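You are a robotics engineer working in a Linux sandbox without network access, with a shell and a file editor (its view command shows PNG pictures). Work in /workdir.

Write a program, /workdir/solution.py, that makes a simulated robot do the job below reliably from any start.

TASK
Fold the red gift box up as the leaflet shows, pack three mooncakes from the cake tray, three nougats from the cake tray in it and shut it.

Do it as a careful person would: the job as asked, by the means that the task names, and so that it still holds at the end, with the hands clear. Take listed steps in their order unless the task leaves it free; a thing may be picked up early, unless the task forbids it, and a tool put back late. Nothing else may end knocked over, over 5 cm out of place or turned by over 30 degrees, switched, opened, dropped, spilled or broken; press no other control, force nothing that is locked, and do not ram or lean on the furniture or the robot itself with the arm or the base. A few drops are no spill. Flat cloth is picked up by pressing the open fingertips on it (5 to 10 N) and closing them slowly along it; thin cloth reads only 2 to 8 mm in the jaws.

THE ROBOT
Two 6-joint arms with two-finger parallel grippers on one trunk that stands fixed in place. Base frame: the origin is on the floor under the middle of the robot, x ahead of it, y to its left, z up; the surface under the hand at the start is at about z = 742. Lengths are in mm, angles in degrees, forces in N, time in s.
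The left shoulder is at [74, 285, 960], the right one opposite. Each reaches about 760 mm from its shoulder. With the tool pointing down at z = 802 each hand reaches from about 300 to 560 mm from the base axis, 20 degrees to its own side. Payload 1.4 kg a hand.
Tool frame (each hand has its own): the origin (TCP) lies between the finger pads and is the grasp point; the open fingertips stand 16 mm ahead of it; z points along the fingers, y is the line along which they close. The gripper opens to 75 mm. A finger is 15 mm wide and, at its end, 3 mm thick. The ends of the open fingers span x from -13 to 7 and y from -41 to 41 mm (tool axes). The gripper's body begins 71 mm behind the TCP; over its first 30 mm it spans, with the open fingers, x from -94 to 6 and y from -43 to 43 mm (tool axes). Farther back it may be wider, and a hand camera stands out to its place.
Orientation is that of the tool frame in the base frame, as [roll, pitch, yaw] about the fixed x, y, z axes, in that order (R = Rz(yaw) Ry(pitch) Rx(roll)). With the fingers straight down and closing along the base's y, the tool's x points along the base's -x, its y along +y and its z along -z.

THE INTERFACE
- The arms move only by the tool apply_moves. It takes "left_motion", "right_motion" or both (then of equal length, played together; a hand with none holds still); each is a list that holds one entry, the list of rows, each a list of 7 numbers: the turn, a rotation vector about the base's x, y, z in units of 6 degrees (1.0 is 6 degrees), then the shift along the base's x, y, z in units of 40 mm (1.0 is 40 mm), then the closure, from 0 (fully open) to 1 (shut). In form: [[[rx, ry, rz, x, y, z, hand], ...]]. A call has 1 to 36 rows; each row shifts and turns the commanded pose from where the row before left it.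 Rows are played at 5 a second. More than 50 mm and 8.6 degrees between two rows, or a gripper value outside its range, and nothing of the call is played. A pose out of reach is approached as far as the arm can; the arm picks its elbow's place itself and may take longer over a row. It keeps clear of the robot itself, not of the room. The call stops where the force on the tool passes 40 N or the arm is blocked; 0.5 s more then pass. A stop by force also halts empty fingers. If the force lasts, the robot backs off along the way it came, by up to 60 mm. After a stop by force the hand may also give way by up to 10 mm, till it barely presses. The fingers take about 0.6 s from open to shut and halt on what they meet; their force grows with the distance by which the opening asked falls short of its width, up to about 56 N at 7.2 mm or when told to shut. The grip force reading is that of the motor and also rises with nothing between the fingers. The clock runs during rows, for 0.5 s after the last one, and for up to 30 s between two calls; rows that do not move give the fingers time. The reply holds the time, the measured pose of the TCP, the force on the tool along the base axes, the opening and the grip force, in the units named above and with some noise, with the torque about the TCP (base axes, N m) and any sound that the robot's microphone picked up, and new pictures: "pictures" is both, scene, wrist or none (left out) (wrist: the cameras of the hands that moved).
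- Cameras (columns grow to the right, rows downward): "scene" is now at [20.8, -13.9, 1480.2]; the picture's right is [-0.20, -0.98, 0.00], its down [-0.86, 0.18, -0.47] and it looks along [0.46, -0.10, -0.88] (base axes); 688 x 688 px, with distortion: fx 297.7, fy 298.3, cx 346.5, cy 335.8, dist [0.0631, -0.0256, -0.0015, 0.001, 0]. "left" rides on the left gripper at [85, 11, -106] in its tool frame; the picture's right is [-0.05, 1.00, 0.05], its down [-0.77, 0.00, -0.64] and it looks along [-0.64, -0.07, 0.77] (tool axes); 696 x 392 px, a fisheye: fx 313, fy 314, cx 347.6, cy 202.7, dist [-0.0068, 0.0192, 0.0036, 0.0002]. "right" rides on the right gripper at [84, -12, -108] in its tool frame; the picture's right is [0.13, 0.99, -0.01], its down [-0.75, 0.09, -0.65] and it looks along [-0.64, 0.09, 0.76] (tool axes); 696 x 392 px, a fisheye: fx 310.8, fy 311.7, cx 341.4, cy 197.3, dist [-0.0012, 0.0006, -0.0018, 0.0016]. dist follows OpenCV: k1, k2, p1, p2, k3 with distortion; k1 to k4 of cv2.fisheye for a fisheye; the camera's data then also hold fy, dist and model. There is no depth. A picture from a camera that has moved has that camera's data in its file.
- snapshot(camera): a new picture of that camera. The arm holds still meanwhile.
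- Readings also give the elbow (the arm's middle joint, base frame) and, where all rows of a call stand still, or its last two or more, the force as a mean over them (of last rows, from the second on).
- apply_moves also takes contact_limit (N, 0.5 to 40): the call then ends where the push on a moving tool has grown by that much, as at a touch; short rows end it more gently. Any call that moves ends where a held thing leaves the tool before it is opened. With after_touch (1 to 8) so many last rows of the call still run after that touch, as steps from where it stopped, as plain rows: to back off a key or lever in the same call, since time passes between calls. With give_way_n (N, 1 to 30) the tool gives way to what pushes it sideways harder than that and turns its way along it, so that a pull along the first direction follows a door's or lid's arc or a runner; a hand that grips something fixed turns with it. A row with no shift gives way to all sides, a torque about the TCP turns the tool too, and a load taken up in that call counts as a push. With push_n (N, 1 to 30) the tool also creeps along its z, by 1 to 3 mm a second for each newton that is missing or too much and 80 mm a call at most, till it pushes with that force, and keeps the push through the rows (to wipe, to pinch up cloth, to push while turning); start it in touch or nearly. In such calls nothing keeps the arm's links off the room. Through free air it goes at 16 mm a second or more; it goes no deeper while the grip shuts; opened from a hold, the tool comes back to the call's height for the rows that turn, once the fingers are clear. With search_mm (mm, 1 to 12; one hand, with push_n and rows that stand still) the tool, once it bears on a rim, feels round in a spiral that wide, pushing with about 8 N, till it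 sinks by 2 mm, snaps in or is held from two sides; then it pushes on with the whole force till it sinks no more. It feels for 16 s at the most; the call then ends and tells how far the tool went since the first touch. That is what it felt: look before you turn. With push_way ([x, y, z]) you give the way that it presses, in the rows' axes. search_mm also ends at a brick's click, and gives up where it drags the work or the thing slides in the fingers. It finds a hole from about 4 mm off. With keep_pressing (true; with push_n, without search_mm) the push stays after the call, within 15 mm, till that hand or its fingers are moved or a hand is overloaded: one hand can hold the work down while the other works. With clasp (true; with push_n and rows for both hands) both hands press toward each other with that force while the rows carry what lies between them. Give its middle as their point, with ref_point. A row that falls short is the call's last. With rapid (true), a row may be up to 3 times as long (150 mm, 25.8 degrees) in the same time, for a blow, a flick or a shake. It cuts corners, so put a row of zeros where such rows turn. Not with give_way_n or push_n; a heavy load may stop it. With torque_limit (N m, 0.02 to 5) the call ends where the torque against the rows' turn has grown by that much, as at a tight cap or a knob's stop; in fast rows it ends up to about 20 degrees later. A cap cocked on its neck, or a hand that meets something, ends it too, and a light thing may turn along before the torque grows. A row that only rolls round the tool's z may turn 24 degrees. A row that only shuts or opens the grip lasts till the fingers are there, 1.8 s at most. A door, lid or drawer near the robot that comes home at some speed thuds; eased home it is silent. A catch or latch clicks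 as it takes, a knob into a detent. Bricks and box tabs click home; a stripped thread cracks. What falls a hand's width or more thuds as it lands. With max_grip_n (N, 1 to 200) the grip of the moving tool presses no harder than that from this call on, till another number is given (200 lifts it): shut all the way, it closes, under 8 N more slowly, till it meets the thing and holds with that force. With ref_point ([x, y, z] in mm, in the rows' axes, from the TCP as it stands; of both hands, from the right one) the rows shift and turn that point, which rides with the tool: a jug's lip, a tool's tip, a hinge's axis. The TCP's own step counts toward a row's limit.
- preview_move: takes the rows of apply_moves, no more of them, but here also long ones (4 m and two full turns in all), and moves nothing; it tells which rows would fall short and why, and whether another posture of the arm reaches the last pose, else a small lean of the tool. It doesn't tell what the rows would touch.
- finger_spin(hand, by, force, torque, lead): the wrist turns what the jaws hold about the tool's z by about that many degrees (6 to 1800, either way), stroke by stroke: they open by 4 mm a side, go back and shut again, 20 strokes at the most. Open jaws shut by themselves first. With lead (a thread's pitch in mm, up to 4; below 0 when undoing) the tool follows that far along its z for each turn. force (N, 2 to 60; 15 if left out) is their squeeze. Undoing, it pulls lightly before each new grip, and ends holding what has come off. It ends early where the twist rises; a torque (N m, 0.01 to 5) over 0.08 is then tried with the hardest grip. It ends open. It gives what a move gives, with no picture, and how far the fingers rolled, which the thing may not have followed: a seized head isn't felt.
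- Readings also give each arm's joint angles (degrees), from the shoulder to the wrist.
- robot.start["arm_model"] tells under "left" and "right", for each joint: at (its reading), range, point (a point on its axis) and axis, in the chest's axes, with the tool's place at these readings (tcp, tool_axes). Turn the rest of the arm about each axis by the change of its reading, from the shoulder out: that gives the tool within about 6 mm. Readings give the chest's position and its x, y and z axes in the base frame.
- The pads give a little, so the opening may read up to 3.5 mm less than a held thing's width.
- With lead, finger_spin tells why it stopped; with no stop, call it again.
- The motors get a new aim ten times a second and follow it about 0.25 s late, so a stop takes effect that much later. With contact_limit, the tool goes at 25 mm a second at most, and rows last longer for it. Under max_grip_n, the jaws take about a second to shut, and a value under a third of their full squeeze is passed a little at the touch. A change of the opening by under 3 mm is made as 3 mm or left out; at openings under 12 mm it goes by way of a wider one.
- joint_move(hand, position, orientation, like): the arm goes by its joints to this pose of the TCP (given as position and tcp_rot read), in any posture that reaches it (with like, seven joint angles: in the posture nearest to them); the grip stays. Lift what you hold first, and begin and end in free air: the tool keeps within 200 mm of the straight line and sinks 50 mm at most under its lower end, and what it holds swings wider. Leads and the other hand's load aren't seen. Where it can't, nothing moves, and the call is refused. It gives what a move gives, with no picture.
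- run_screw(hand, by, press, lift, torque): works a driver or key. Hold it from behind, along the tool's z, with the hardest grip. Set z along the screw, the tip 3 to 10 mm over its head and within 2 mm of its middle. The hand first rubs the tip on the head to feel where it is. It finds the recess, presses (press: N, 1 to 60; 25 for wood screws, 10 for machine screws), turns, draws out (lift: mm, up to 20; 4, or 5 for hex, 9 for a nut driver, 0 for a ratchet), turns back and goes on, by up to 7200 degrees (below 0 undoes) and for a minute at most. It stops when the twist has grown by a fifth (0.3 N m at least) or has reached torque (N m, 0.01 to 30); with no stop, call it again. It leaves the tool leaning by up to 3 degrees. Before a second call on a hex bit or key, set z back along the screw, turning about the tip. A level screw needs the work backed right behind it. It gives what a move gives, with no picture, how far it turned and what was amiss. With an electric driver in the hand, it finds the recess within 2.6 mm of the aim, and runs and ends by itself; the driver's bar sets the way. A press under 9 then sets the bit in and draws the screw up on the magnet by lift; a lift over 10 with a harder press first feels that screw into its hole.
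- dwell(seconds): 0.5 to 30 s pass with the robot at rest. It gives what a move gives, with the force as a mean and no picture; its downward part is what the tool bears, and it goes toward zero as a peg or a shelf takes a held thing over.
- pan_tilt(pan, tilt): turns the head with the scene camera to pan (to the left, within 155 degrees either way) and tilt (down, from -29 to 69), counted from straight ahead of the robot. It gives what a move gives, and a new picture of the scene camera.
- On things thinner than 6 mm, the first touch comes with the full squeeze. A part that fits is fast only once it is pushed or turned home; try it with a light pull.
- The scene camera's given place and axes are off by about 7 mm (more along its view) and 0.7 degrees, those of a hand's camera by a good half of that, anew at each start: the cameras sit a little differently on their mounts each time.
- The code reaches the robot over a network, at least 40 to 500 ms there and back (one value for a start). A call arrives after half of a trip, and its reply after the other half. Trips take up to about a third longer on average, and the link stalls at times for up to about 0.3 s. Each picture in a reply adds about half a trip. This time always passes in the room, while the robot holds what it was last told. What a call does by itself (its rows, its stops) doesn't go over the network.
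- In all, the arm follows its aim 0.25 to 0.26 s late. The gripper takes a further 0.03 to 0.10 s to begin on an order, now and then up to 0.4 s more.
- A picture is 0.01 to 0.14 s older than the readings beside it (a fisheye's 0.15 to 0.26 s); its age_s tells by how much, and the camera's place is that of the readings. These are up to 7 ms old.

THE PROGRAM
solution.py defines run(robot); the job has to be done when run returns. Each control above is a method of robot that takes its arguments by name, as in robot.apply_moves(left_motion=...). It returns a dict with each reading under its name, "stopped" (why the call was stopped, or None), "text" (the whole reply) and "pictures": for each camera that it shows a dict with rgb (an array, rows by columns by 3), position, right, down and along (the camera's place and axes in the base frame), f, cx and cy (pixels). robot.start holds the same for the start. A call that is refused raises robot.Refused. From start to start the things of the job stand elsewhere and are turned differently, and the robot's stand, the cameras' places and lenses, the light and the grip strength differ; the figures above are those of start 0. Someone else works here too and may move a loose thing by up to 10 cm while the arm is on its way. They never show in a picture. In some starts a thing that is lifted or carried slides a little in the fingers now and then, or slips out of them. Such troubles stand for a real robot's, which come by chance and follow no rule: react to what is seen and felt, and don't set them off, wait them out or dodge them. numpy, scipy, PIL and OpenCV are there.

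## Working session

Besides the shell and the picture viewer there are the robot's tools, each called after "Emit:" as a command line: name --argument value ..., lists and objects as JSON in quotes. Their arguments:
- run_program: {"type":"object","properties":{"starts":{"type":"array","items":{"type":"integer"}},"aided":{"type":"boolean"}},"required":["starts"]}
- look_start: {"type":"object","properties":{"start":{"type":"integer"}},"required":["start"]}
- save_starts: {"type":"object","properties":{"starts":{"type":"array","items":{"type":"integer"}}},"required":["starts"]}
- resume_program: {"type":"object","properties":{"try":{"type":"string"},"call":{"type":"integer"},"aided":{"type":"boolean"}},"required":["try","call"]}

Start 0 reads:
time_s: 0.0
left_position: [272.9, 22.1, 955.1]
left_tcp_rot: [180.0, 0.2, 179.8]
left_contact_force: [-1.4, 1.1, 0.3]
left_torque: [-0.01, -0.01, 0.01]
left_gripper_width: 75.0
left_grasp_force: 0.0
left_joint angles: [47.3, 23.6, 0.0, 81.5, 74.7, 90.1, 47.2]
left_elbow: [145.0, 206.8, 1202.2]
right_position: [361.2, -320.2, 954.9]
right_tcp_rot: [179.9, 0.3, -179.8]
right_contact_force: [-0.3, 0.7, -0.6]
right_torque: [0.0, -0.05, -0.02]
right_gripper_width: 75.0
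right_grasp_force: 0.1
right_joint angles: [-3.4, 16.1, 0.0, 91.8, 71.8, 89.8, -3.6]
right_elbow: [153.1, -304.9, 1213.8]
chest position: [0.2, -0.1, 960.0]
chest axes: [[1.0, -0.0003, 0.0], [0.0003, 1.0, 0.0], [0.0, 0.0, 1.0]]
head pan, tilt: [-11.7, 61.9]
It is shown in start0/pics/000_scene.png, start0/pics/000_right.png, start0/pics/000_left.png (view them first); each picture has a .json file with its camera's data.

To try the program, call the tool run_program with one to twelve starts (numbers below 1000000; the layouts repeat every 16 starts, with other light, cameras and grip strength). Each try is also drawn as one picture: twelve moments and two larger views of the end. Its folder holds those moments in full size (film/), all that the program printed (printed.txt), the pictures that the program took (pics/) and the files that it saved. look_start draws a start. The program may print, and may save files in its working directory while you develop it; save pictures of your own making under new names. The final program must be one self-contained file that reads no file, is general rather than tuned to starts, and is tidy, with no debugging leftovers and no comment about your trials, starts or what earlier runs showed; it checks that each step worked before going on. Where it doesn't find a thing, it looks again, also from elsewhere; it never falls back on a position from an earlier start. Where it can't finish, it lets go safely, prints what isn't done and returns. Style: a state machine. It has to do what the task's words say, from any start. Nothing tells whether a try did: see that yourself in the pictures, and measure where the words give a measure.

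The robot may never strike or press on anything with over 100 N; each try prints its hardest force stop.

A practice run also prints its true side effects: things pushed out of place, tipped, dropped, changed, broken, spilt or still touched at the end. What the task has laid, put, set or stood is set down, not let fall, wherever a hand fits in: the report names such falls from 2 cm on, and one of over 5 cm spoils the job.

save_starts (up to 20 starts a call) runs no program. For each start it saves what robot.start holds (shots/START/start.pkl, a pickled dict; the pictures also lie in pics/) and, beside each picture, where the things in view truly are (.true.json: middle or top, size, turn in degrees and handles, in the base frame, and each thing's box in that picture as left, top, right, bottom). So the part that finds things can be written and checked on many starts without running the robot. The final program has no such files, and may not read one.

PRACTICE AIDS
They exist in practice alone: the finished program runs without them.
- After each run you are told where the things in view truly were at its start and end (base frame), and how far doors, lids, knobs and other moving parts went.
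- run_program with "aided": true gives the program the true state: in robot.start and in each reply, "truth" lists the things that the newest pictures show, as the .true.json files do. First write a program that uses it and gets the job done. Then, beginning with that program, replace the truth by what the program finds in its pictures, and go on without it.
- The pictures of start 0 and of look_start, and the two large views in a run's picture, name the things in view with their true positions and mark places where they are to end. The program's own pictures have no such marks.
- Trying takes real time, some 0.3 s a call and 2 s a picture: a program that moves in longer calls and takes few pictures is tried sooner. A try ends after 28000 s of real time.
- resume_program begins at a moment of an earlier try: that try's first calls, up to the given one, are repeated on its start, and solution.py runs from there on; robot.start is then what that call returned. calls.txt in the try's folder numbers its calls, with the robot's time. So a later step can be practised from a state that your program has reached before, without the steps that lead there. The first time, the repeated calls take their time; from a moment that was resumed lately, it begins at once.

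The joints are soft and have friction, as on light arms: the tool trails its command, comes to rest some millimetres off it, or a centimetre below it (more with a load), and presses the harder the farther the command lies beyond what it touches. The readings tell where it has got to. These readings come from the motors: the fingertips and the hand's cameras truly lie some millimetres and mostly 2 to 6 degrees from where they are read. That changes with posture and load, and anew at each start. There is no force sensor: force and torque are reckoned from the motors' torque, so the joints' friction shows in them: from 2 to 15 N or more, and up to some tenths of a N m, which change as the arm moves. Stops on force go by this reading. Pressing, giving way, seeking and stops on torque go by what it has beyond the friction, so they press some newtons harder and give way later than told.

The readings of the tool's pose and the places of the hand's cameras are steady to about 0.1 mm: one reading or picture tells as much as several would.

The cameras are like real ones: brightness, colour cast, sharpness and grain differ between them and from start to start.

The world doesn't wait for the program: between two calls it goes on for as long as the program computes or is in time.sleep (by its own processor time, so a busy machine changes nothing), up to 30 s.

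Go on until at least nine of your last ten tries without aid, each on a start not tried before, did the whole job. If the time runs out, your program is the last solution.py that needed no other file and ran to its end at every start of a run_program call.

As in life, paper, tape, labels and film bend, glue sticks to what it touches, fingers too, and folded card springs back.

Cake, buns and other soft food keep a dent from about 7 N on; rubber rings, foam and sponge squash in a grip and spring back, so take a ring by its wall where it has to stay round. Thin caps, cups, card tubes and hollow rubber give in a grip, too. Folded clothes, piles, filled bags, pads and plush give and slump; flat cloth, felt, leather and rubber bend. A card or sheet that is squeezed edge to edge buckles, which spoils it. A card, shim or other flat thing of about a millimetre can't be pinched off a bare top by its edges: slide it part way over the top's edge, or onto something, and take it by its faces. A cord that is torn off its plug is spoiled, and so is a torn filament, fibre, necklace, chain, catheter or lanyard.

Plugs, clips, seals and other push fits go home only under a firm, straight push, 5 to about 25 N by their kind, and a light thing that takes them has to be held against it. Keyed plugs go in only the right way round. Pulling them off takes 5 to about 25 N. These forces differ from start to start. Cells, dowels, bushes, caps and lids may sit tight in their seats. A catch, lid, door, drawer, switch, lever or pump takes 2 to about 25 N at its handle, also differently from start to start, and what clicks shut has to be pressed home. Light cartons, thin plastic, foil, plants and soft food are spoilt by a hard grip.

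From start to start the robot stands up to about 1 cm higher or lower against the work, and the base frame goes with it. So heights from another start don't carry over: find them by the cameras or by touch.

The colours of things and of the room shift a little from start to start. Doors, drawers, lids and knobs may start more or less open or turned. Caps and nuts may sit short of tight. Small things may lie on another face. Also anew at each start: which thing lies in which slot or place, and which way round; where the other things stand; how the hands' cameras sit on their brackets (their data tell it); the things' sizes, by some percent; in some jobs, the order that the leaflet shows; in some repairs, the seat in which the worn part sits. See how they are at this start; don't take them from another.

```bash
cd /workdir; ls -laR . | head -50; cat start0/pics/*.json; nproc; free -g; python3 -c "import cv2, scipy, numpy; print(cv2.__version__, scipy.__version__, numpy.__version__)"; pip list 2>/dev/null
```

```text
.:
total 16
drwxr-xr-x  4 agent agent 4096 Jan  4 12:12 .
drwxr-xr-x 22 root  root  4096 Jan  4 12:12 ..
drwxr-xr-x  2 agent agent 4096 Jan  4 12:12 pics
drwxr-xr-x  3 agent agent 4096 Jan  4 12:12 start0

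./pics:
total 8
drwxr-xr-x 2 agent agent 4096 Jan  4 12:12 .
drwxr-xr-x 4 agent agent 4096 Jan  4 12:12 ..

./start0:
total 12
drwxr-xr-x 3 agent agent 4096 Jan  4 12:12 .
drwxr-xr-x 4 agent agent 4096 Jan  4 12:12 ..
drwxr-xr-x 2 agent agent 4096 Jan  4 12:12 pics

./start0/pics:
total 1604
drwxr-xr-x 2 agent agent   4096 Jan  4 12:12 .
drwxr-xr-x 3 agent agent   4096 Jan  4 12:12 ..
-rw-r--r-- 1 agent agent    273 Jan  1  1970 000_left.json
-rw-r--r-- 1 agent agent 439652 Jan  1  1970 000_left.png
-rw-r--r-- 1 agent agent    274 Jan  1  1970 000_right.json
-rw-r--r-- 1 agent agent 425264 Jan  1  1970 000_right.png
-rw-r--r-- 1 agent agent    271 Jan  1  1970 000_scene.json
-rw-r--r-- 1 agent agent 750353 Jan  1  1970 000_scene.png
{"position": [188.8, 32.0, 1061.0], "right": [0.0502, 0.9976, -0.0488], "down": [0.7654, -0.0071, 0.6435], "along": [0.6417, -0.0696, -0.7638], "f": 313.0, "cx": 347.6, "cy": 202.7, "fy": 314.0, "dist": [-0.0068, 0.0192, 0.0036, 0.0002], "model": "fisheye", "age_s": 0.203}{"position": [277.2, -333.4, 1063.8], "right": [-0.1344, 0.9909, 0.0087], "down": [0.7502, 0.0959, 0.6543], "along": [0.6475, 0.0945, -0.7563], "f": 310.8, "cx": 341.4, "cy": 197.3, "fy": 311.7, "dist": [-0.0012, 0.0006, -0.0018, 0.0016], "model": "fisheye", "age_s": 0.219}{"position": [20.8, -13.9, 1480.2], "right": [-0.2037, -0.979, 0.0], "down": [-0.8636, 0.1797, -0.4711], "along": [0.4612, -0.096, -0.8821], "f": 297.7, "cx": 346.5, "cy": 335.8, "fy": 298.3, "dist": [0.0631, -0.0256, -0.0015, 0.001, 0], "model": "radial", "age_s": 0.05}2
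               total        used        free      shared  buff/cache   available
Mem:               3           0           3           0           0           3
Swap:              0           0           0
4.12.0 1.16.1 2.3.5
```

View /workdir/start0/pics/000_scene.png

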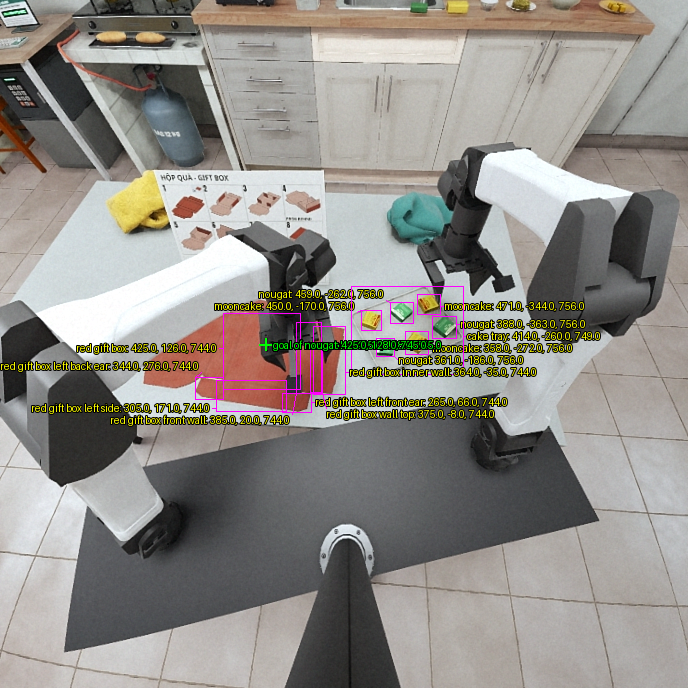

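View /workdir/start0/pics/000_right.png

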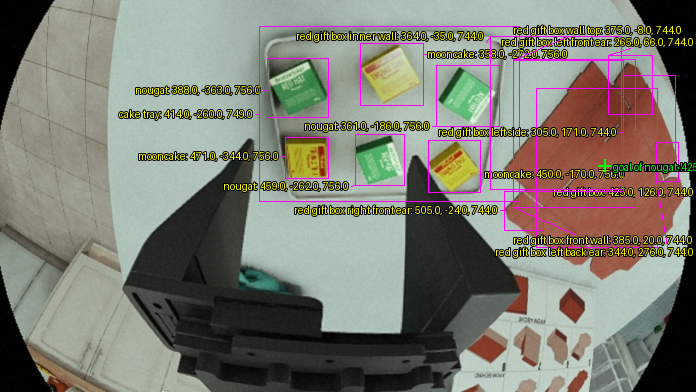

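View /workdir/start0/pics/000_left.png

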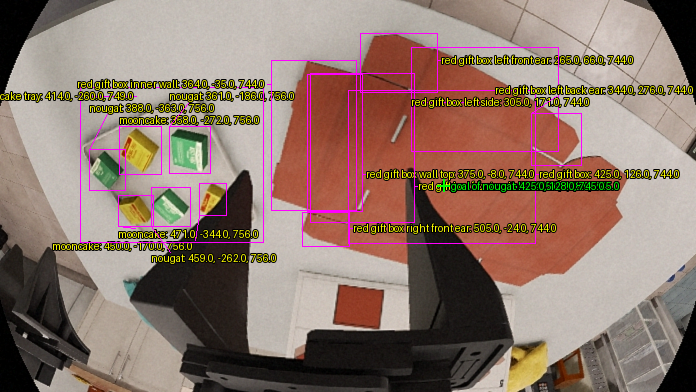

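Emit:
save_starts --starts '[0,1,2,3,4,5,6,7,8,9,10,11,12,13,14,15]'

```text
shots/0: start.pkl, pics/000_scene.true.json, pics/000_right.true.json, pics/000_left.true.json
shots/1: start.pkl, pics/000_scene.true.json, pics/000_right.true.json, pics/000_left.true.json
shots/2: start.pkl, pics/000_scene.true.json, pics/000_right.true.json, pics/000_left.true.json
shots/3: start.pkl, pics/000_scene.true.json, pics/000_right.true.json, pics/000_left.true.json
shots/4: start.pkl, pics/000_scene.true.json, pics/000_right.true.json, pics/000_left.true.json
shots/5: start.pkl, pics/000_scene.true.json, pics/000_right.true.json, pics/000_left.true.json
shots/6: start.pkl, pics/000_scene.true.json, pics/000_right.true.json, pics/000_left.true.json
shots/7: start.pkl, pics/000_scene.true.json, pics/000_right.true.json, pics/000_left.true.json
shots/8: start.pkl, pics/000_scene.true.json, pics/000_right.true.json, pics/000_left.true.json
shots/9: start.pkl, pics/000_scene.true.json, pics/000_right.true.json, pics/000_left.true.json
shots/10: start.pkl, pics/000_scene.true.json, pics/000_right.true.json, pics/000_left.true.json
shots/11: start.pkl, pics/000_scene.true.json, pics/000_right.true.json, pics/000_left.true.json
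shots/12: start.pkl, pics/000_scene.true.json, pics/000_right.true.json, pics/000_left.true.json
shots/13: start.pkl, pics/000_scene.true.json, pics/000_right.true.json, pics/000_left.true.json
shots/14: start.pkl, pics/000_scene.true.json, pics/000_right.true.json, pics/000_left.true.json
shots/15: start.pkl, pics/000_scene.true.json, pics/000_right.true.json, pics/000_left.true.json
```

```bash
cd /workdir; ls shots/0 shots/0/pics; python3 -c "
import json
for c in ['scene','left']:
    d=json.load(open(f'shots/0/pics/000_{c}.true.json'))
    if isinstance(d,dict):
        for k,v in d.items():
            print(k)
            if isinstance(v,list):
                for x in v: print('  ',x)
            else: print(v)
    else:
        for x in d: print(x)
import pickle
s=pickle.load(open('shots/0/start.pkl','rb'))
for k,v in s.items():
    if k!='pictures': print(k,v)
for k,v in s['pictures'].items():
    print(k,{a:(b if a!='rgb' else b.shape) for a,b in v.items()})
"
```

```text
shots/0:
pics
start.pkl

shots/0/pics:
000_left.json
000_left.png
000_left.true.json
000_right.json
000_right.png
000_right.true.json
000_scene.json
000_scene.png
000_scene.true.json
time_s
0.0
things
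   {'name': 'red gift box', 'centre': [425.0, 126.0, 744.0], 'size': [203.0, 173.0, 3.0], 'yaw': -20.0, 'tilt': 0, 'foot_top_z': [742.0, 745.0], 'box': [223, 313, 300, 389]}
   {'name': 'mooncake', 'centre': [471.0, -344.0, 756.0], 'size': [44.0, 44.0, 19.0], 'yaw': 10.0, 'tilt': 0, 'foot_top_z': [747.0, 766.0], 'box': [417, 294, 440, 314]}
   {'name': 'red gift box inside', 'top': [425.0, 128.0, 745.0], 'size': [176.0, 136.0], 'yaw': -20.0}
   {'name': 'mooncake', 'centre': [358.0, -272.0, 756.0], 'size': [44.0, 44.0, 19.0], 'yaw': 133.0, 'tilt': 0, 'foot_top_z': [747.0, 766.0], 'box': [405, 331, 428, 354]}
   {'name': 'mooncake', 'centre': [450.0, -170.0, 756.0], 'size': [44.0, 44.0, 19.0], 'yaw': 145.0, 'tilt': 0, 'foot_top_z': [747.0, 766.0], 'box': [361, 310, 381, 330]}
   {'name': 'nougat', 'centre': [388.0, -363.0, 756.0], 'size': [44.0, 44.0, 19.0], 'yaw': 123.0, 'tilt': 0, 'foot_top_z': [747.0, 766.0], 'box': [432, 316, 456, 338]}
   {'name': 'nougat', 'centre': [361.0, -186.0, 756.0], 'size': [44.0, 44.0, 19.0], 'yaw': -17.0, 'tilt': 0, 'foot_top_z': [747.0, 766.0], 'box': [376, 338, 394, 356]}
   {'name': 'nougat', 'centre': [459.0, -262.0, 756.0], 'size': [44.0, 44.0, 19.0], 'yaw': 31.0, 'tilt': 0, 'foot_top_z': [747.0, 766.0], 'box': [390, 302, 413, 323]}
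   {'name': 'red gift box left front ear', 'centre': [265.0, 66.0, 744.0], 'handles': [[267.0, 41.0, 744.0]], 'moves': 'turns', 'axis': [-0.94, 0.35, 0.0], 'pivot': [275.0, 93.0, 744.0], 'now': -0.0, 'shut_open': [90.0, 0.0], 'box': [282, 393, 311, 412]}
   {'name': 'cake tray', 'centre': [414.0, -260.0, 749.0], 'size': [203.0, 254.0, 13.0], 'yaw': -167.0, 'tilt': 0, 'foot_top_z': [742.0, 755.0], 'box': [351, 286, 463, 374]}
   {'name': 'red gift box wall top', 'centre': [375.0, -8.0, 744.0], 'moves': 'turns', 'axis': [-0.94, 0.35, 0.0], 'pivot': [376.0, -5.0, 744.0], 'now': -0.0, 'shut_open': [90.0, 0.0], 'box': [310, 344, 322, 392]}
   {'name': 'red gift box inner wall', 'centre': [364.0, -35.0, 744.0], 'handles': [[358.0, -52.0, 744.0]], 'moves': 'turns', 'axis': [-0.94, 0.35, 0.0], 'pivot': [373.0, -11.0, 744.0], 'now': -0.0, 'shut_open': [90.0, 0.0], 'box': [313, 326, 345, 394]}
   {'name': 'red gift box front wall', 'centre': [385.0, 20.0, 744.0], 'moves': 'turns', 'axis': [-0.94, 0.35, 0.0], 'pivot': [394.0, 45.0, 744.0], 'now': -0.0, 'shut_open': [90.0, 0.0], 'box': [296, 322, 321, 393]}
   {'name': 'red gift box left side', 'centre': [305.0, 171.0, 744.0], 'moves': 'turns', 'axis': [0.35, 0.94, 0.0], 'pivot': [330.0, 162.0, 744.0], 'now': 0.0, 'shut_open': [90.0, 0.0], 'box': [216, 380, 286, 411]}
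   {'name': 'red gift box right front ear', 'centre': [505.0, -24.0, 744.0], 'handles': [[493.0, -44.0, 744.0]], 'moves': 'turns', 'axis': [-0.94, 0.35, 0.0], 'pivot': [516.0, 3.0, 744.0], 'now': 0.0, 'shut_open': [90.0, 0.0]}
   {'name': 'red gift box left back ear', 'centre': [344.0, 276.0, 744.0], 'handles': [[362.0, 294.0, 744.0]], 'moves': 'turns', 'axis': [0.94, -0.35, 0.0], 'pivot': [333.0, 249.0, 744.0], 'now': 0.0, 'shut_open': [90.0, 0.0], 'box': [195, 377, 223, 399]}
time_s
0.0
things
   {'name': 'red gift box', 'centre': [425.0, 126.0, 744.0], 'size': [203.0, 173.0, 3.0], 'yaw': -20.0, 'tilt': 0, 'foot_top_z': [742.0, 745.0], 'box': [348, 90, 535, 243]}
   {'name': 'mooncake', 'centre': [471.0, -344.0, 756.0], 'size': [44.0, 44.0, 19.0], 'yaw': 10.0, 'tilt': 0, 'foot_top_z': [747.0, 766.0], 'box': [118, 195, 153, 226]}
   {'name': 'red gift box inside', 'top': [425.0, 128.0, 745.0], 'size': [176.0, 136.0], 'yaw': -20.0}
   {'name': 'mooncake', 'centre': [358.0, -272.0, 756.0], 'size': [44.0, 44.0, 19.0], 'yaw': 133.0, 'tilt': 0, 'foot_top_z': [747.0, 766.0], 'box': [119, 126, 161, 174]}
   {'name': 'mooncake', 'centre': [450.0, -170.0, 756.0], 'size': [44.0, 44.0, 19.0], 'yaw': 145.0, 'tilt': 0, 'foot_top_z': [747.0, 766.0], 'box': [199, 183, 226, 215]}
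   {'name': 'nougat', 'centre': [388.0, -363.0, 756.0], 'size': [44.0, 44.0, 19.0], 'yaw': 123.0, 'tilt': 0, 'foot_top_z': [747.0, 766.0], 'box': [89, 149, 125, 190]}
   {'name': 'nougat', 'centre': [361.0, -186.0, 756.0], 'size': [44.0, 44.0, 19.0], 'yaw': -17.0, 'tilt': 0, 'foot_top_z': [747.0, 766.0], 'box': [169, 126, 210, 173]}
   {'name': 'nougat', 'centre': [459.0, -262.0, 756.0], 'size': [44.0, 44.0, 19.0], 'yaw': 31.0, 'tilt': 0, 'foot_top_z': [747.0, 766.0], 'box': [151, 187, 190, 226]}
   {'name': 'red gift box left front ear', 'centre': [265.0, 66.0, 744.0], 'handles': [[267.0, 41.0, 744.0]], 'moves': 'turns', 'axis': [-0.94, 0.35, 0.0], 'pivot': [275.0, 93.0, 744.0], 'now': -0.0, 'shut_open': [90.0, 0.0], 'box': [360, 33, 437, 92]}
   {'name': 'cake tray', 'centre': [414.0, -260.0, 749.0], 'size': [203.0, 254.0, 13.0], 'yaw': -167.0, 'tilt': 0, 'foot_top_z': [742.0, 755.0], 'box': [80, 87, 263, 242]}
   {'name': 'red gift box wall top', 'centre': [375.0, -8.0, 744.0], 'moves': 'turns', 'axis': [-0.94, 0.35, 0.0], 'pivot': [376.0, -5.0, 744.0], 'now': -0.0, 'shut_open': [90.0, 0.0], 'box': [307, 74, 362, 211]}
   {'name': 'red gift box inner wall', 'centre': [364.0, -35.0, 744.0], 'handles': [[358.0, -52.0, 744.0]], 'moves': 'turns', 'axis': [-0.94, 0.35, 0.0], 'pivot': [373.0, -11.0, 744.0], 'now': -0.0, 'shut_open': [90.0, 0.0], 'box': [271, 60, 356, 210]}
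   {'name': 'red gift box front wall', 'centre': [385.0, 20.0, 744.0], 'moves': 'turns', 'axis': [-0.94, 0.35, 0.0], 'pivot': [394.0, 45.0, 744.0], 'now': -0.0, 'shut_open': [90.0, 0.0], 'box': [310, 73, 414, 222]}
   {'name': 'red gift box left side', 'centre': [305.0, 171.0, 744.0], 'moves': 'turns', 'axis': [0.35, 0.94, 0.0], 'pivot': [330.0, 162.0, 744.0], 'now': 0.0, 'shut_open': [90.0, 0.0], 'box': [411, 47, 558, 151]}
   {'name': 'red gift box right front ear', 'centre': [505.0, -24.0, 744.0], 'handles': [[493.0, -44.0, 744.0]], 'moves': 'turns', 'axis': [-0.94, 0.35, 0.0], 'pivot': [516.0, 3.0, 744.0], 'now': 0.0, 'shut_open': [90.0, 0.0], 'box': [302, 212, 349, 246]}
   {'name': 'red gift box left back ear', 'centre': [344.0, 276.0, 744.0], 'handles': [[362.0, 294.0, 744.0]], 'moves': 'turns', 'axis': [0.94, -0.35, 0.0], 'pivot': [333.0, 249.0, 744.0], 'now': 0.0, 'shut_open': [90.0, 0.0], 'box': [531, 113, 581, 165]}
stopped None
text time_s: 0.0
left_position: [272.9, 22.1, 955.1]
left_tcp_rot: [180.0, 0.2, 179.8]
left_contact_force: [-1.4, 1.1, 0.3]
left_torque: [-0.01, -0.01, 0.01]
left_gripper_width: 75.0
left_grasp_force: 0.0
left_joint angles: [47.3, 23.6, 0.0, 81.5, 74.7, 90.1, 47.2]
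left_elbow: [145.0, 206.8, 1202.2]
right_position: [361.2, -320.2, 954.9]
right_tcp_rot: [179.9, 0.3, -179.8]
right_contact_force: [-0.3, 0.7, -0.6]
right_torque: [0.0, -0.05, -0.02]
right_gripper_width: 75.0
right_grasp_force: 0.1
right_joint angles: [-3.4, 16.1, 0.0, 91.8, 71.8, 89.8, -3.6]
right_elbow: [153.1, -304.9, 1213.8]
chest position: [0.2, -0.1, 960.0]
chest axes: [[1.0, -0.0003, 0.0], [0.0003, 1.0, 0.0], [0.0, 0.0, 1.0]]
head pan, tilt: [-11.7, 61.9]
time_s 0.0
left_position [272.9, 22.1, 955.1]
left_tcp_rot [180.0, 0.2, 179.8]
left_contact_force [-1.4, 1.1, 0.3]
left_torque [-0.01, -0.01, 0.01]
left_gripper_width 75.0
left_grasp_force 0.0
left_joint angles [47.3, 23.6, 0.0, 81.5, 74.7, 90.1, 47.2]
left_elbow [145.0, 206.8, 1202.2]
right_position [361.2, -320.2, 954.9]
right_tcp_rot [179.9, 0.3, -179.8]
right_contact_force [-0.3, 0.7, -0.6]
right_torque [0.0, -0.05, -0.02]
right_gripper_width 75.0
right_grasp_force 0.1
right_joint angles [-3.4, 16.1, 0.0, 91.8, 71.8, 89.8, -3.6]
right_elbow [153.1, -304.9, 1213.8]
chest position [0.2, -0.1, 960.0]
chest axes [[1.0, -0.0003, 0.0], [0.0003, 1.0, 0.0], [0.0, 0.0, 1.0]]
head pan, tilt [-11.7, 61.9]
arm_model {'left': {'at': [47.35, 23.65, 0.0, 81.54, 74.71, 90.14, 47.18], 'range': [[-148.0, 173.0], [-88.0, 118.0], [0.0, 0.0], [2.0, 175.0], [-88.0, 88.0], [2.0, 178.0], [-118.0, 118.0]], 'point': [[60.0, 300.0, -40.9], [73.5, 285.3, 0.0], [73.5, 285.3, 0.0], [145.3, 207.4, 241.8], [316.1, 21.9, 235.6], [343.0, -7.2, 161.6], [316.4, 21.9, 126.3]], 'axis': [[0.0, 0.0, -1.0], [0.7355, 0.6776, 0.0], [0.0, 0.0, 0.0], [0.7355, 0.6776, 0.0], [0.7355, 0.6776, 0.0], [0.6776, -0.7355, 0.0019], [-0.0031, -0.0003, 1.0]], 'slides': [False, False, False, False, False, False, False], 'tcp': [272.8, 22.0, -4.9], 'tool_axes': [[-1.0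, 0.0029, -0.0031], [0.0029, 1.0, 0.0003], [0.0031, 0.0003, -1.0]]}, 'right': {'at': [-3.37, 16.05, 0.0, 91.84, 71.79, 89.84, -3.57], 'range': [[-148.0, 173.0], [-88.0, 118.0], [0.0, 0.0], [2.0, 175.0], [-88.0, 88.0], [2.0, 178.0], [-118.0, 118.0]], 'point': [[60.0, -300.0, -40.9], [80.0, -301.2, 0.0], [80.0, -301.2, 0.0], [152.8, -305.4, 253.7], [404.0, -320.3, 235.5], [443.8, -322.6, 161.7], [404.6, -320.2, 126.2]], 'axis': [[0.0, 0.0, 1.0], [0.0589, 0.9983, 0.0], [0.0, 0.0, 0.0], [0.0589, 0.9983, 0.0], [0.0589, 0.9983, 0.0], [-0.9983, 0.0589, -0.0054], [0.0056, 0.0025, -1.0]], 'slides': [False, False, False, False, False, False, False], 'tcp': [361.3, -320.0, -5.0], 'tool_axes': [[-1.0, -0.0035, -0.0056], [-0.0035, 1.0, 0.0025], [0.0056, 0.0025, -1.0]]}}
scene {'position': array([  20.8,  -13.9, 1480.2]), 'right': array([-0.2037, -0.979 ,  0.    ]), 'down': array([-0.8636,  0.1797, -0.4711]), 'along': array([ 0.4612, -0.096 , -0.8821]), 'f': 297.7, 'cx': 346.5, 'cy': 335.8, 'fy': 298.3, 'dist': array([ 0.0631, -0.0256, -0.0015,  0.001 ,  0.    ]), 'model': 'radial', 'age_s': 0.05, 'rgb': (688, 688, 3)}
right {'position': array([ 277.2, -333.4, 1063.8]), 'right': array([-0.1344,  0.9909,  0.0087]), 'down': array([0.7502, 0.0959, 0.6543]), 'along': array([ 0.6475,  0.0945, -0.7563]), 'f': 310.8, 'cx': 341.4, 'cy': 197.3, 'fy': 311.7, 'dist': array([-0.0012,  0.0006, -0.0018,  0.0016]), 'model': 'fisheye', 'age_s': 0.219, 'rgb': (392, 696, 3)}
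left {'position': array([ 188.8,   32. , 1061. ]), 'right': array([ 0.0502,  0.9976, -0.0488]), 'down': array([ 0.7654, -0.0071,  0.6435]), 'along': array([ 0.6417, -0.0696, -0.7638]), 'f': 313.0, 'cx': 347.6, 'cy': 202.7, 'fy': 314.0, 'dist': array([-0.0068,  0.0192,  0.0036,  0.0002]), 'model': 'fisheye', 'age_s': 0.203, 'rgb': (392, 696, 3)}
```

```bash
cd /workdir; mkdir -p tmp; python3 -c "
from PIL import Image
for g in range(2):
    W=Image.new('RGB',(1600,1200))
    for i in range(8):
        im=Image.open(f'shots/{g*8+i}/pics/000_scene.png').crop((60,100,593,500))
        W.paste(im,((i%3)*533,(i//3)*400))
    W.save(f'tmp/m{g}.png')
"
```

```text
(no output)
```

View /workdir/tmp/m0.png

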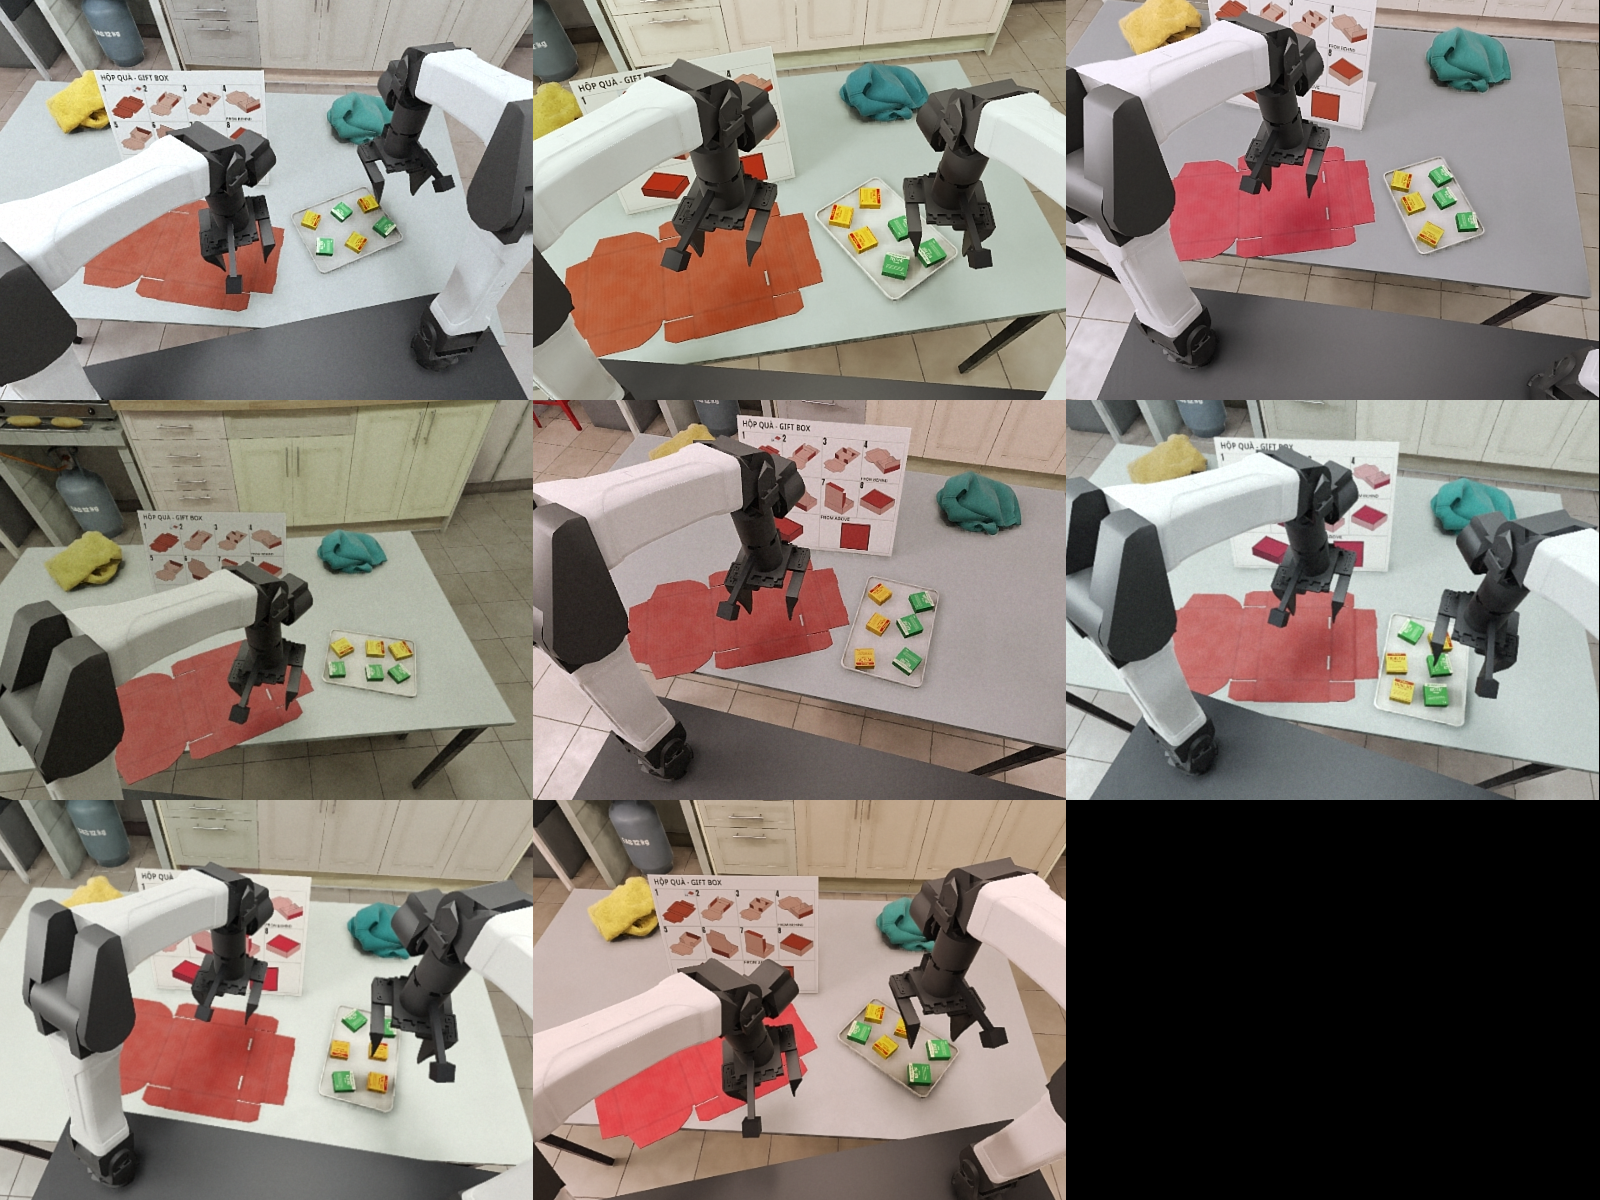

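View /workdir/tmp/m1.png

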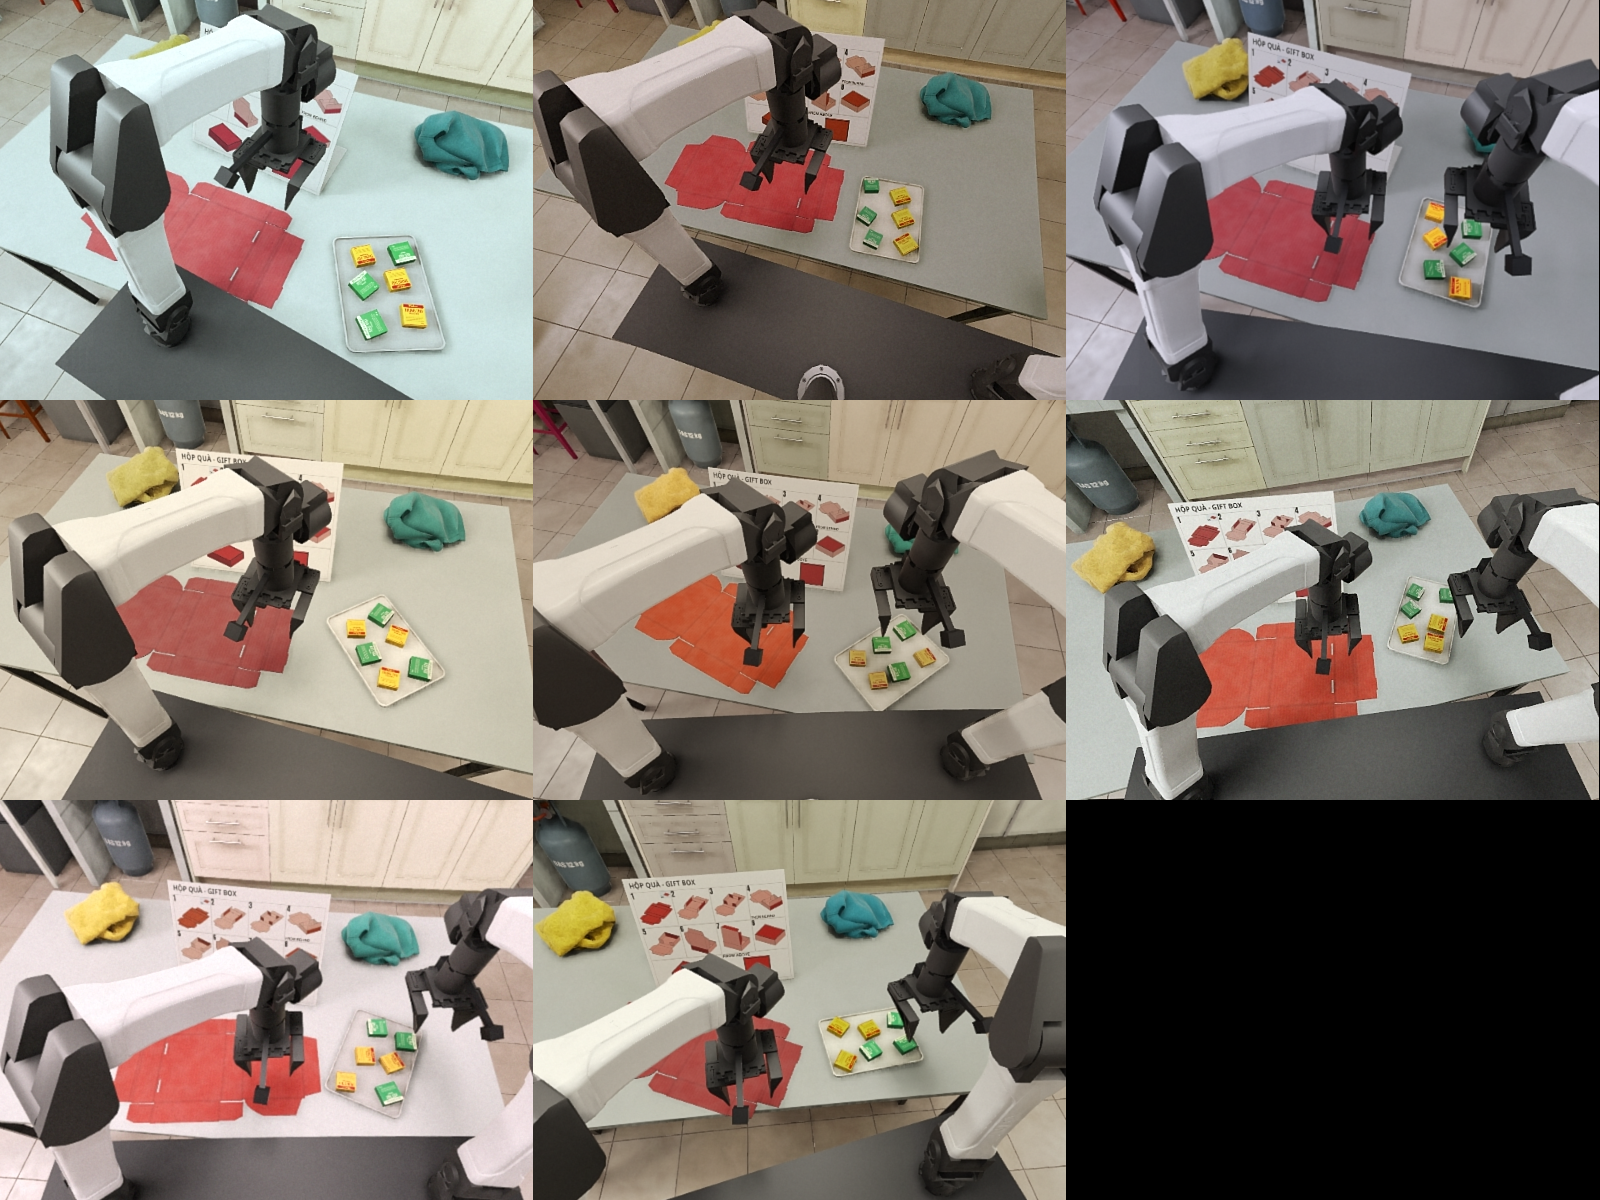

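```bash
cd /workdir; python3 -c "
import json,pickle
for i in range(16):
    T={}
    for c in ['scene','left','right']:
        d=json.load(open(f'shots/{i}/pics/000_{c}.true.json'))
        for t in d['things']:
            T[t['name']]=t
    s=pickle.load(open(f'shots/{i}/start.pkl','rb'))
    b=T['red gift box']; tr=T['cake tray']
    print(i,b['centre'],b['size'],b['yaw'],b['foot_top_z'],'tray',tr['centre'],tr['size'],tr['yaw'],T['mooncake']['size'],T['nougat']['size'],'f',s['pictures']['scene']['f'],s['pictures']['scene']['rgb'].shape, s['pictures']['scene']['position'],s['chest position'])
    print('    ',[k for k in T if 'red gift' not in k], s['pictures']['left']['f'], s['pictures']['left']['rgb'].shape)
names={}
for i in [1,14]:
    T={}
    for c in ['scene','left','right']:
        d=json.load(open(f'shots/{i}/pics/000_{c}.true.json'))
        for t in d['things']:
            T[t['name']]=t
    for k,t in T.items():
        t.pop('box',None); print(t)
"
```

```text
0 [425.0, 126.0, 744.0] [203.0, 173.0, 3.0] -20.0 [742.0, 745.0] tray [414.0, -260.0, 749.0] [203.0, 254.0, 13.0] -167.0 [44.0, 44.0, 19.0] [44.0, 44.0, 19.0] f 297.7 (688, 688, 3) [  20.8  -13.9 1480.2] [0.2, -0.1, 960.0]
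     ['mooncake', 'nougat', 'cake tray'] 313.0 (392, 696, 3)
1 [413.0, 233.0, 745.0] [203.0, 173.0, 3.0] 19.0 [743.0, 746.0] tray [517.0, -118.0, 749.0] [203.0, 286.0, 12.0] -49.0 [50.0, 50.0, 19.0] [52.0, 52.0, 20.0] f 382.4 (688, 688, 3) [  25.9    5.4 1483.8] [0.0, -0.0, 960.1]
     ['mooncake', 'nougat', 'cake tray'] 307.1 (392, 696, 3)Traceback (most recent call last):
  File "<string>", line 10, in <module>
    b=T['red gift box']; tr=T['cake tray']
                            ~^^^^^^^^^^^^^
KeyError: 'cake tray'
```

```bash
cd /workdir; python3 -c "import mujoco" ; python3 -c "import matplotlib"; python3 -c "import numba"; which gcc g++ cc; python3 -V; python3 -c "
import pkgutil; print([m.name for m in pkgutil.iter_modules() if 'site-packages' in str(m.module_finder) or 'dist-packages' in str(m.module_finder)])"
```

```text
Python 3.13.15
['OpenGL', 'PIL', 'absl', 'etils', 'fsspec', 'glfw', 'importlib_resources', 'mujoco', 'numpy', 'scipy', 'typing_extensions', 'zipp']Traceback (most recent call last):
  File "<string>", line 1, in <module>
    import matplotlib
ModuleNotFoundError: No module named 'matplotlib'
Traceback (most recent call last):
  File "<string>", line 1, in <module>
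    import numba
ModuleNotFoundError: No module named 'numba'
which: no gcc in (/usr/local/sbin:/usr/local/bin:/usr/sbin:/usr/bin:/sbin:/bin)
which: no g++ in (/usr/local/sbin:/usr/local/bin:/usr/sbin:/usr/bin:/sbin:/bin)
which: no cc in (/usr/local/sbin:/usr/local/bin:/usr/sbin:/usr/bin:/sbin:/bin)
```

```bash
cd /workdir; cat > solution.py <<'EOF'
import numpy as np, pickle, json
from scipy.spatial.transform import Rotation as Rot
class Bot:
    def __init__(s, robot):
        s.r=robot; s.last=robot.start; s.grip={'left':0,'right':0}
    def pose(s,h):
        return np.array(s.last[h+'_position']), Rot.from_euler('xyz',s.last[h+'_tcp_rot'],degrees=True).as_matrix()
    def go(s,pictures=None,**T):
        n=1; D={}
        for h,(p,R) in T.items():
            p0,R0=s.pose(h); d=np.array(p)-p0; w=Rot.from_matrix(R@R0.T).as_rotvec(degrees=True)
            n=max(n,int(np.ceil(np.linalg.norm(d)/35)),int(np.ceil(np.linalg.norm(w)/7))); D[h]=(d,w)
        kw={h+'_motion':[[list(w/n/6)+list(d/n/40)+[s.grip[h]]]*n+[[0]*6+[s.grip[h]]]*2] for h,(d,w) in D.items()}
        if pictures: kw['pictures']=pictures
        s.last=s.r.apply_moves(**kw); print(T); print(s.last['text']); return s.last
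def RR(yaw=0,pitch=0):
    return (Rot.from_euler('z',yaw,degrees=True)*Rot.from_euler('y',-pitch,degrees=True)).as_matrix()@np.diag([-1,1,-1.])
def run(robot):
    b=Bot(robot); out=[]
    print([k for k in dir(robot) if not k.startswith('_')])
    out.append(b.go(left=([200,560,1000],RR(60)),right=([250,-500,1000],RR(-40)),pictures='both'))
    for t in b.last['truth']: print(t)
    out.append(b.go(left=([600,130,900],RR(0,45)),pictures='both'))
    out.append(b.go(left=([620,190,940],RR(0,55)),pictures='wrist'))
    out.append(b.go(left=([620,60,940],RR(0,55)),pictures='wrist'))
    out.append(b.go(left=([450,130,950],RR(0,-15)),pictures='wrist'))
    out.append(b.go(left=([500,330,950],RR(0,-15)),pictures='wrist'))
    pickle.dump(out,open('out.pkl','wb'))
EOF
```

```text
(no output)
```

Emit:
run_program --starts '[0]' --aided true

```text
start 0: the program ran to its end; ended at 16 s after 6 calls; force stops 0; side effects: none; picture: runs/002_start0/film.png
truly, at the start (base frame, mm): red gift box middle [425.0, 126.0, 744.0], turned -20.0 degrees; mooncake middle [471.0, -344.0, 756.0], turned 10.0 degrees; red gift box inside top [425.0, 128.0, 745.0], turned -20.0 degrees; mooncake middle [358.0, -272.0, 756.0], turned 133.0 degrees; mooncake middle [450.0, -170.0, 756.0], turned 145.0 degrees; nougat middle [388.0, -363.0, 756.0], turned 123.0 degrees; nougat middle [361.0, -186.0, 756.0], turned -17.0 degrees; nougat middle [459.0, -262.0, 756.0], turned 31.0 degrees; red gift box left front ear middle [265.0, 66.0, 744.0], turned to -0.0 degrees (shut 90.0, open 0.0); cake tray middle [414.0, -260.0, 749.0], turned -167.0 degrees; red gift box wall top middle [375.0, -8.0, 744.0], turned to -0.0 degrees (shut 90.0, open 0.0); red gift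 box inner wall middle [364.0, -35.0, 744.0], turned to -0.0 degrees (shut 90.0, open 0.0); red gift box front wall middle [385.0, 20.0, 744.0], turned to -0.0 degrees (shut 90.0, open 0.0); red gift box left side middle [305.0, 171.0, 744.0], turned to 0.0 degrees (shut 90.0, open 0.0); red gift box right front ear middle [505.0, -24.0, 744.0], turned to 0.0 degrees (shut 90.0, open 0.0); red gift box left back ear middle [344.0, 276.0, 744.0], turned to 0.0 degrees (shut 90.0, open 0.0)
truly, at the end (base frame, mm): red gift box middle [425.0, 126.0, 744.0], turned -20.0 degrees; mooncake middle [471.0, -344.0, 756.0], turned 10.0 degrees; red gift box inside top [425.0, 128.0, 745.0], turned -20.0 degrees; mooncake middle [358.0, -272.0, 756.0], turned 133.0 degrees; mooncake middle [450.0, -170.0, 756.0], turned 145.0 degrees; nougat middle [388.0, -363.0, 756.0], turned 123.0 degrees; nougat middle [361.0, -186.0, 756.0], turned -17.0 degrees; nougat middle [459.0, -262.0, 756.0], turned 31.0 degrees; red gift box right side middle [545.0, 81.0, 744.0], turned to 0.0 degrees (shut 90.0, open 0.0); red gift box right back ear middle [584.0, 187.0, 744.0], turned to 0.0 degrees (shut 90.0, open 0.0); red gift box back wall middle [464.0, 232.0, 744.0], turned to -0.0 degrees (shut 90.0, open 0.0); red gift box leaflet middle [740.0, 113.0, 875.0], turned -101.0 degrees; red gift box right front ear middle [505.0, -24.0, 744.0], turned to 0.0 degrees (shut 90.0, open 0.0); red gift box front wall middle [385.0, 20.0, 744.0], turned to -0.0 degrees (shut 90.0, open 0.0); red gift box right lid wing middle [613.0, 296.0, 744.0], turned to 0.0 degrees (shut 90.0, open 0.0); red gift box lid middle [502.0, 334.0, 744.0], turned to 0.0 degrees (shut 90.0, open 0.0)
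truly, parts that move: red gift box left front ear turns from 90 (shut) to 0 (open) degrees: -0 at the start, -0 to -0 on the way, -0 at the end; red gift box wall top turns from 90 (shut) to 0 (open) degrees: -0 at the start, -0 to -0 on the way, -0 at the end; red gift box inner wall turns from 90 (shut) to 0 (open) degrees: -0 at the start, -0 to -0 on the way, -0 at the end; red gift box front wall turns from 90 (shut) to 0 (open) degrees: -0 at the start, -0 to -0 on the way, -0 at the end; red gift box left side turns from 90 (shut) to 0 (open) degrees: 0 at the start, 0 to 0 on the way, 0 at the end; red gift box right front ear turns from 90 (shut) to 0 (open) degrees: 0 at the start, 0 to 0 on the way, 0 at the end; red gift box left back ear turns from 90 (shut) to 0 (open) degrees: 0 at the start, 0 to 0 on the way, 0 at the end; red gift box left lid wing turns from 90 (shut) to 0 (open) degrees: 0 at the start, 0 to 0 on the way, 0 at the end
ngles: [-45.3, 10.5, 0.0, 88.9, 80.4, 89.8, -5.4]
right_elbow: [107.8, -348.1, 1219.9]
left joints allow a turn about the tool's z of: [130.0, -100.0]
chest position: [0.2, -0.1, 960.0]
chest axes: [[1.0, 0.0, 0.0], [0.0, 1.0, 0.0], [0.0, 0.0, 1.0]]
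head pan, tilt: [-11.7, 61.9]
{'left': ([450, 130, 950], array([[-0.96592583,  0.        , -0.25881905],
       [ 0.        ,  1.        ,  0.        ],
       [ 0.25881905,  0.        , -0.96592583]]))}
time_s: 15.1
left_position: [528.9, 100.8, 947.6]
left_tcp_rot: [-179.9, 17.3, 179.8]
left_contact_force: [-1.1, -0.5, 1.5]
left_torque: [0.01, -0.03, 0.01]
left_gripper_width: 75.0
left_grasp_force: 0.1
left_joint angles: [23.3, 62.2, 0.0, 16.4, 85.4, 96.6, 22.1]
left_elbow: [293.1, 199.9, 1083.0]
left hand out of reach, approached as far as the arm can: row 7 (row 7: joint 4 at its end (1 is at the shoulder); short by 15.0 mm and 7.0 degrees)
right_position: [252.1, -499.3, 998.3]
right_tcp_rot: [179.8, 0.2, 140.0]
right_contact_force: [-2.3, 1.0, -0.4]
right_torque: [-0.02, 0.02, -0.01]
right_gripper_width: 75.0
right_grasp_force: 0.0
right_joint angles: [-45.3, 10.5, 0.0, 88.9, 80.4, 89.8, -5.4]
right_elbow: [107.8, -348.1, 1219.9]
left joints allow a turn about the tool's z of: [0.0, 0.0]
chest position: [0.2, -0.1, 960.0]
chest axes: [[1.0, 0.0, 0.0], [0.0, 1.0, 0.0], [0.0, 0.0, 1.0]]
head pan, tilt: [-11.7, 61.9]
{'left': ([500, 330, 950], array([[-0.96592583,  0.        , -0.25881905],
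       [ 0.        ,  1.        ,  0.        ],
       [ 0.25881905,  0.        , -0.96592583]]))}
time_s: 16.3
left_position: [522.7, 134.5, 945.0]
left_tcp_rot: [179.9, 12.7, -179.9]
left_contact_force: [-1.1, -0.1, 0.1]
left_torque: [0.02, -0.05, 0.02]
left_gripper_width: 75.0
left_grasp_force: 0.1
left_joint angles: [19.5, 61.6, 0.0, 17.8, 88.6, 94.3, 19.1]
left_elbow: [297.9, 216.0, 1084.9]
left hand out of reach, approached as far as the arm can: row 2 (row 2: joint 4 at its end (1 is at the shoulder); short by 33.0 mm and 5.0 degrees)
right_position: [252.1, -499.4, 998.3]
right_tcp_rot: [179.8, 0.2, 140.0]
right_contact_force: [-1.3, 2.6, -0.9]
right_torque: [-0.02, 0.0, -0.01]
right_gripper_width: 75.0
right_grasp_force: 0.1
right_joint angles: [-45.4, 10.5, 0.0, 88.9, 80.4, 89.8, -5.4]
right_elbow: [107.8, -348.1, 1219.9]
left joints allow a turn about the tool's z of: [140.0, -100.0]
chest position: [0.2, -0.1, 960.0]
chest axes: [[1.0, 0.0, 0.0], [0.0, 1.0, 0.0], [0.0, 0.0, 1.0]]
head pan, tilt: [-11.7, 61.9]
```

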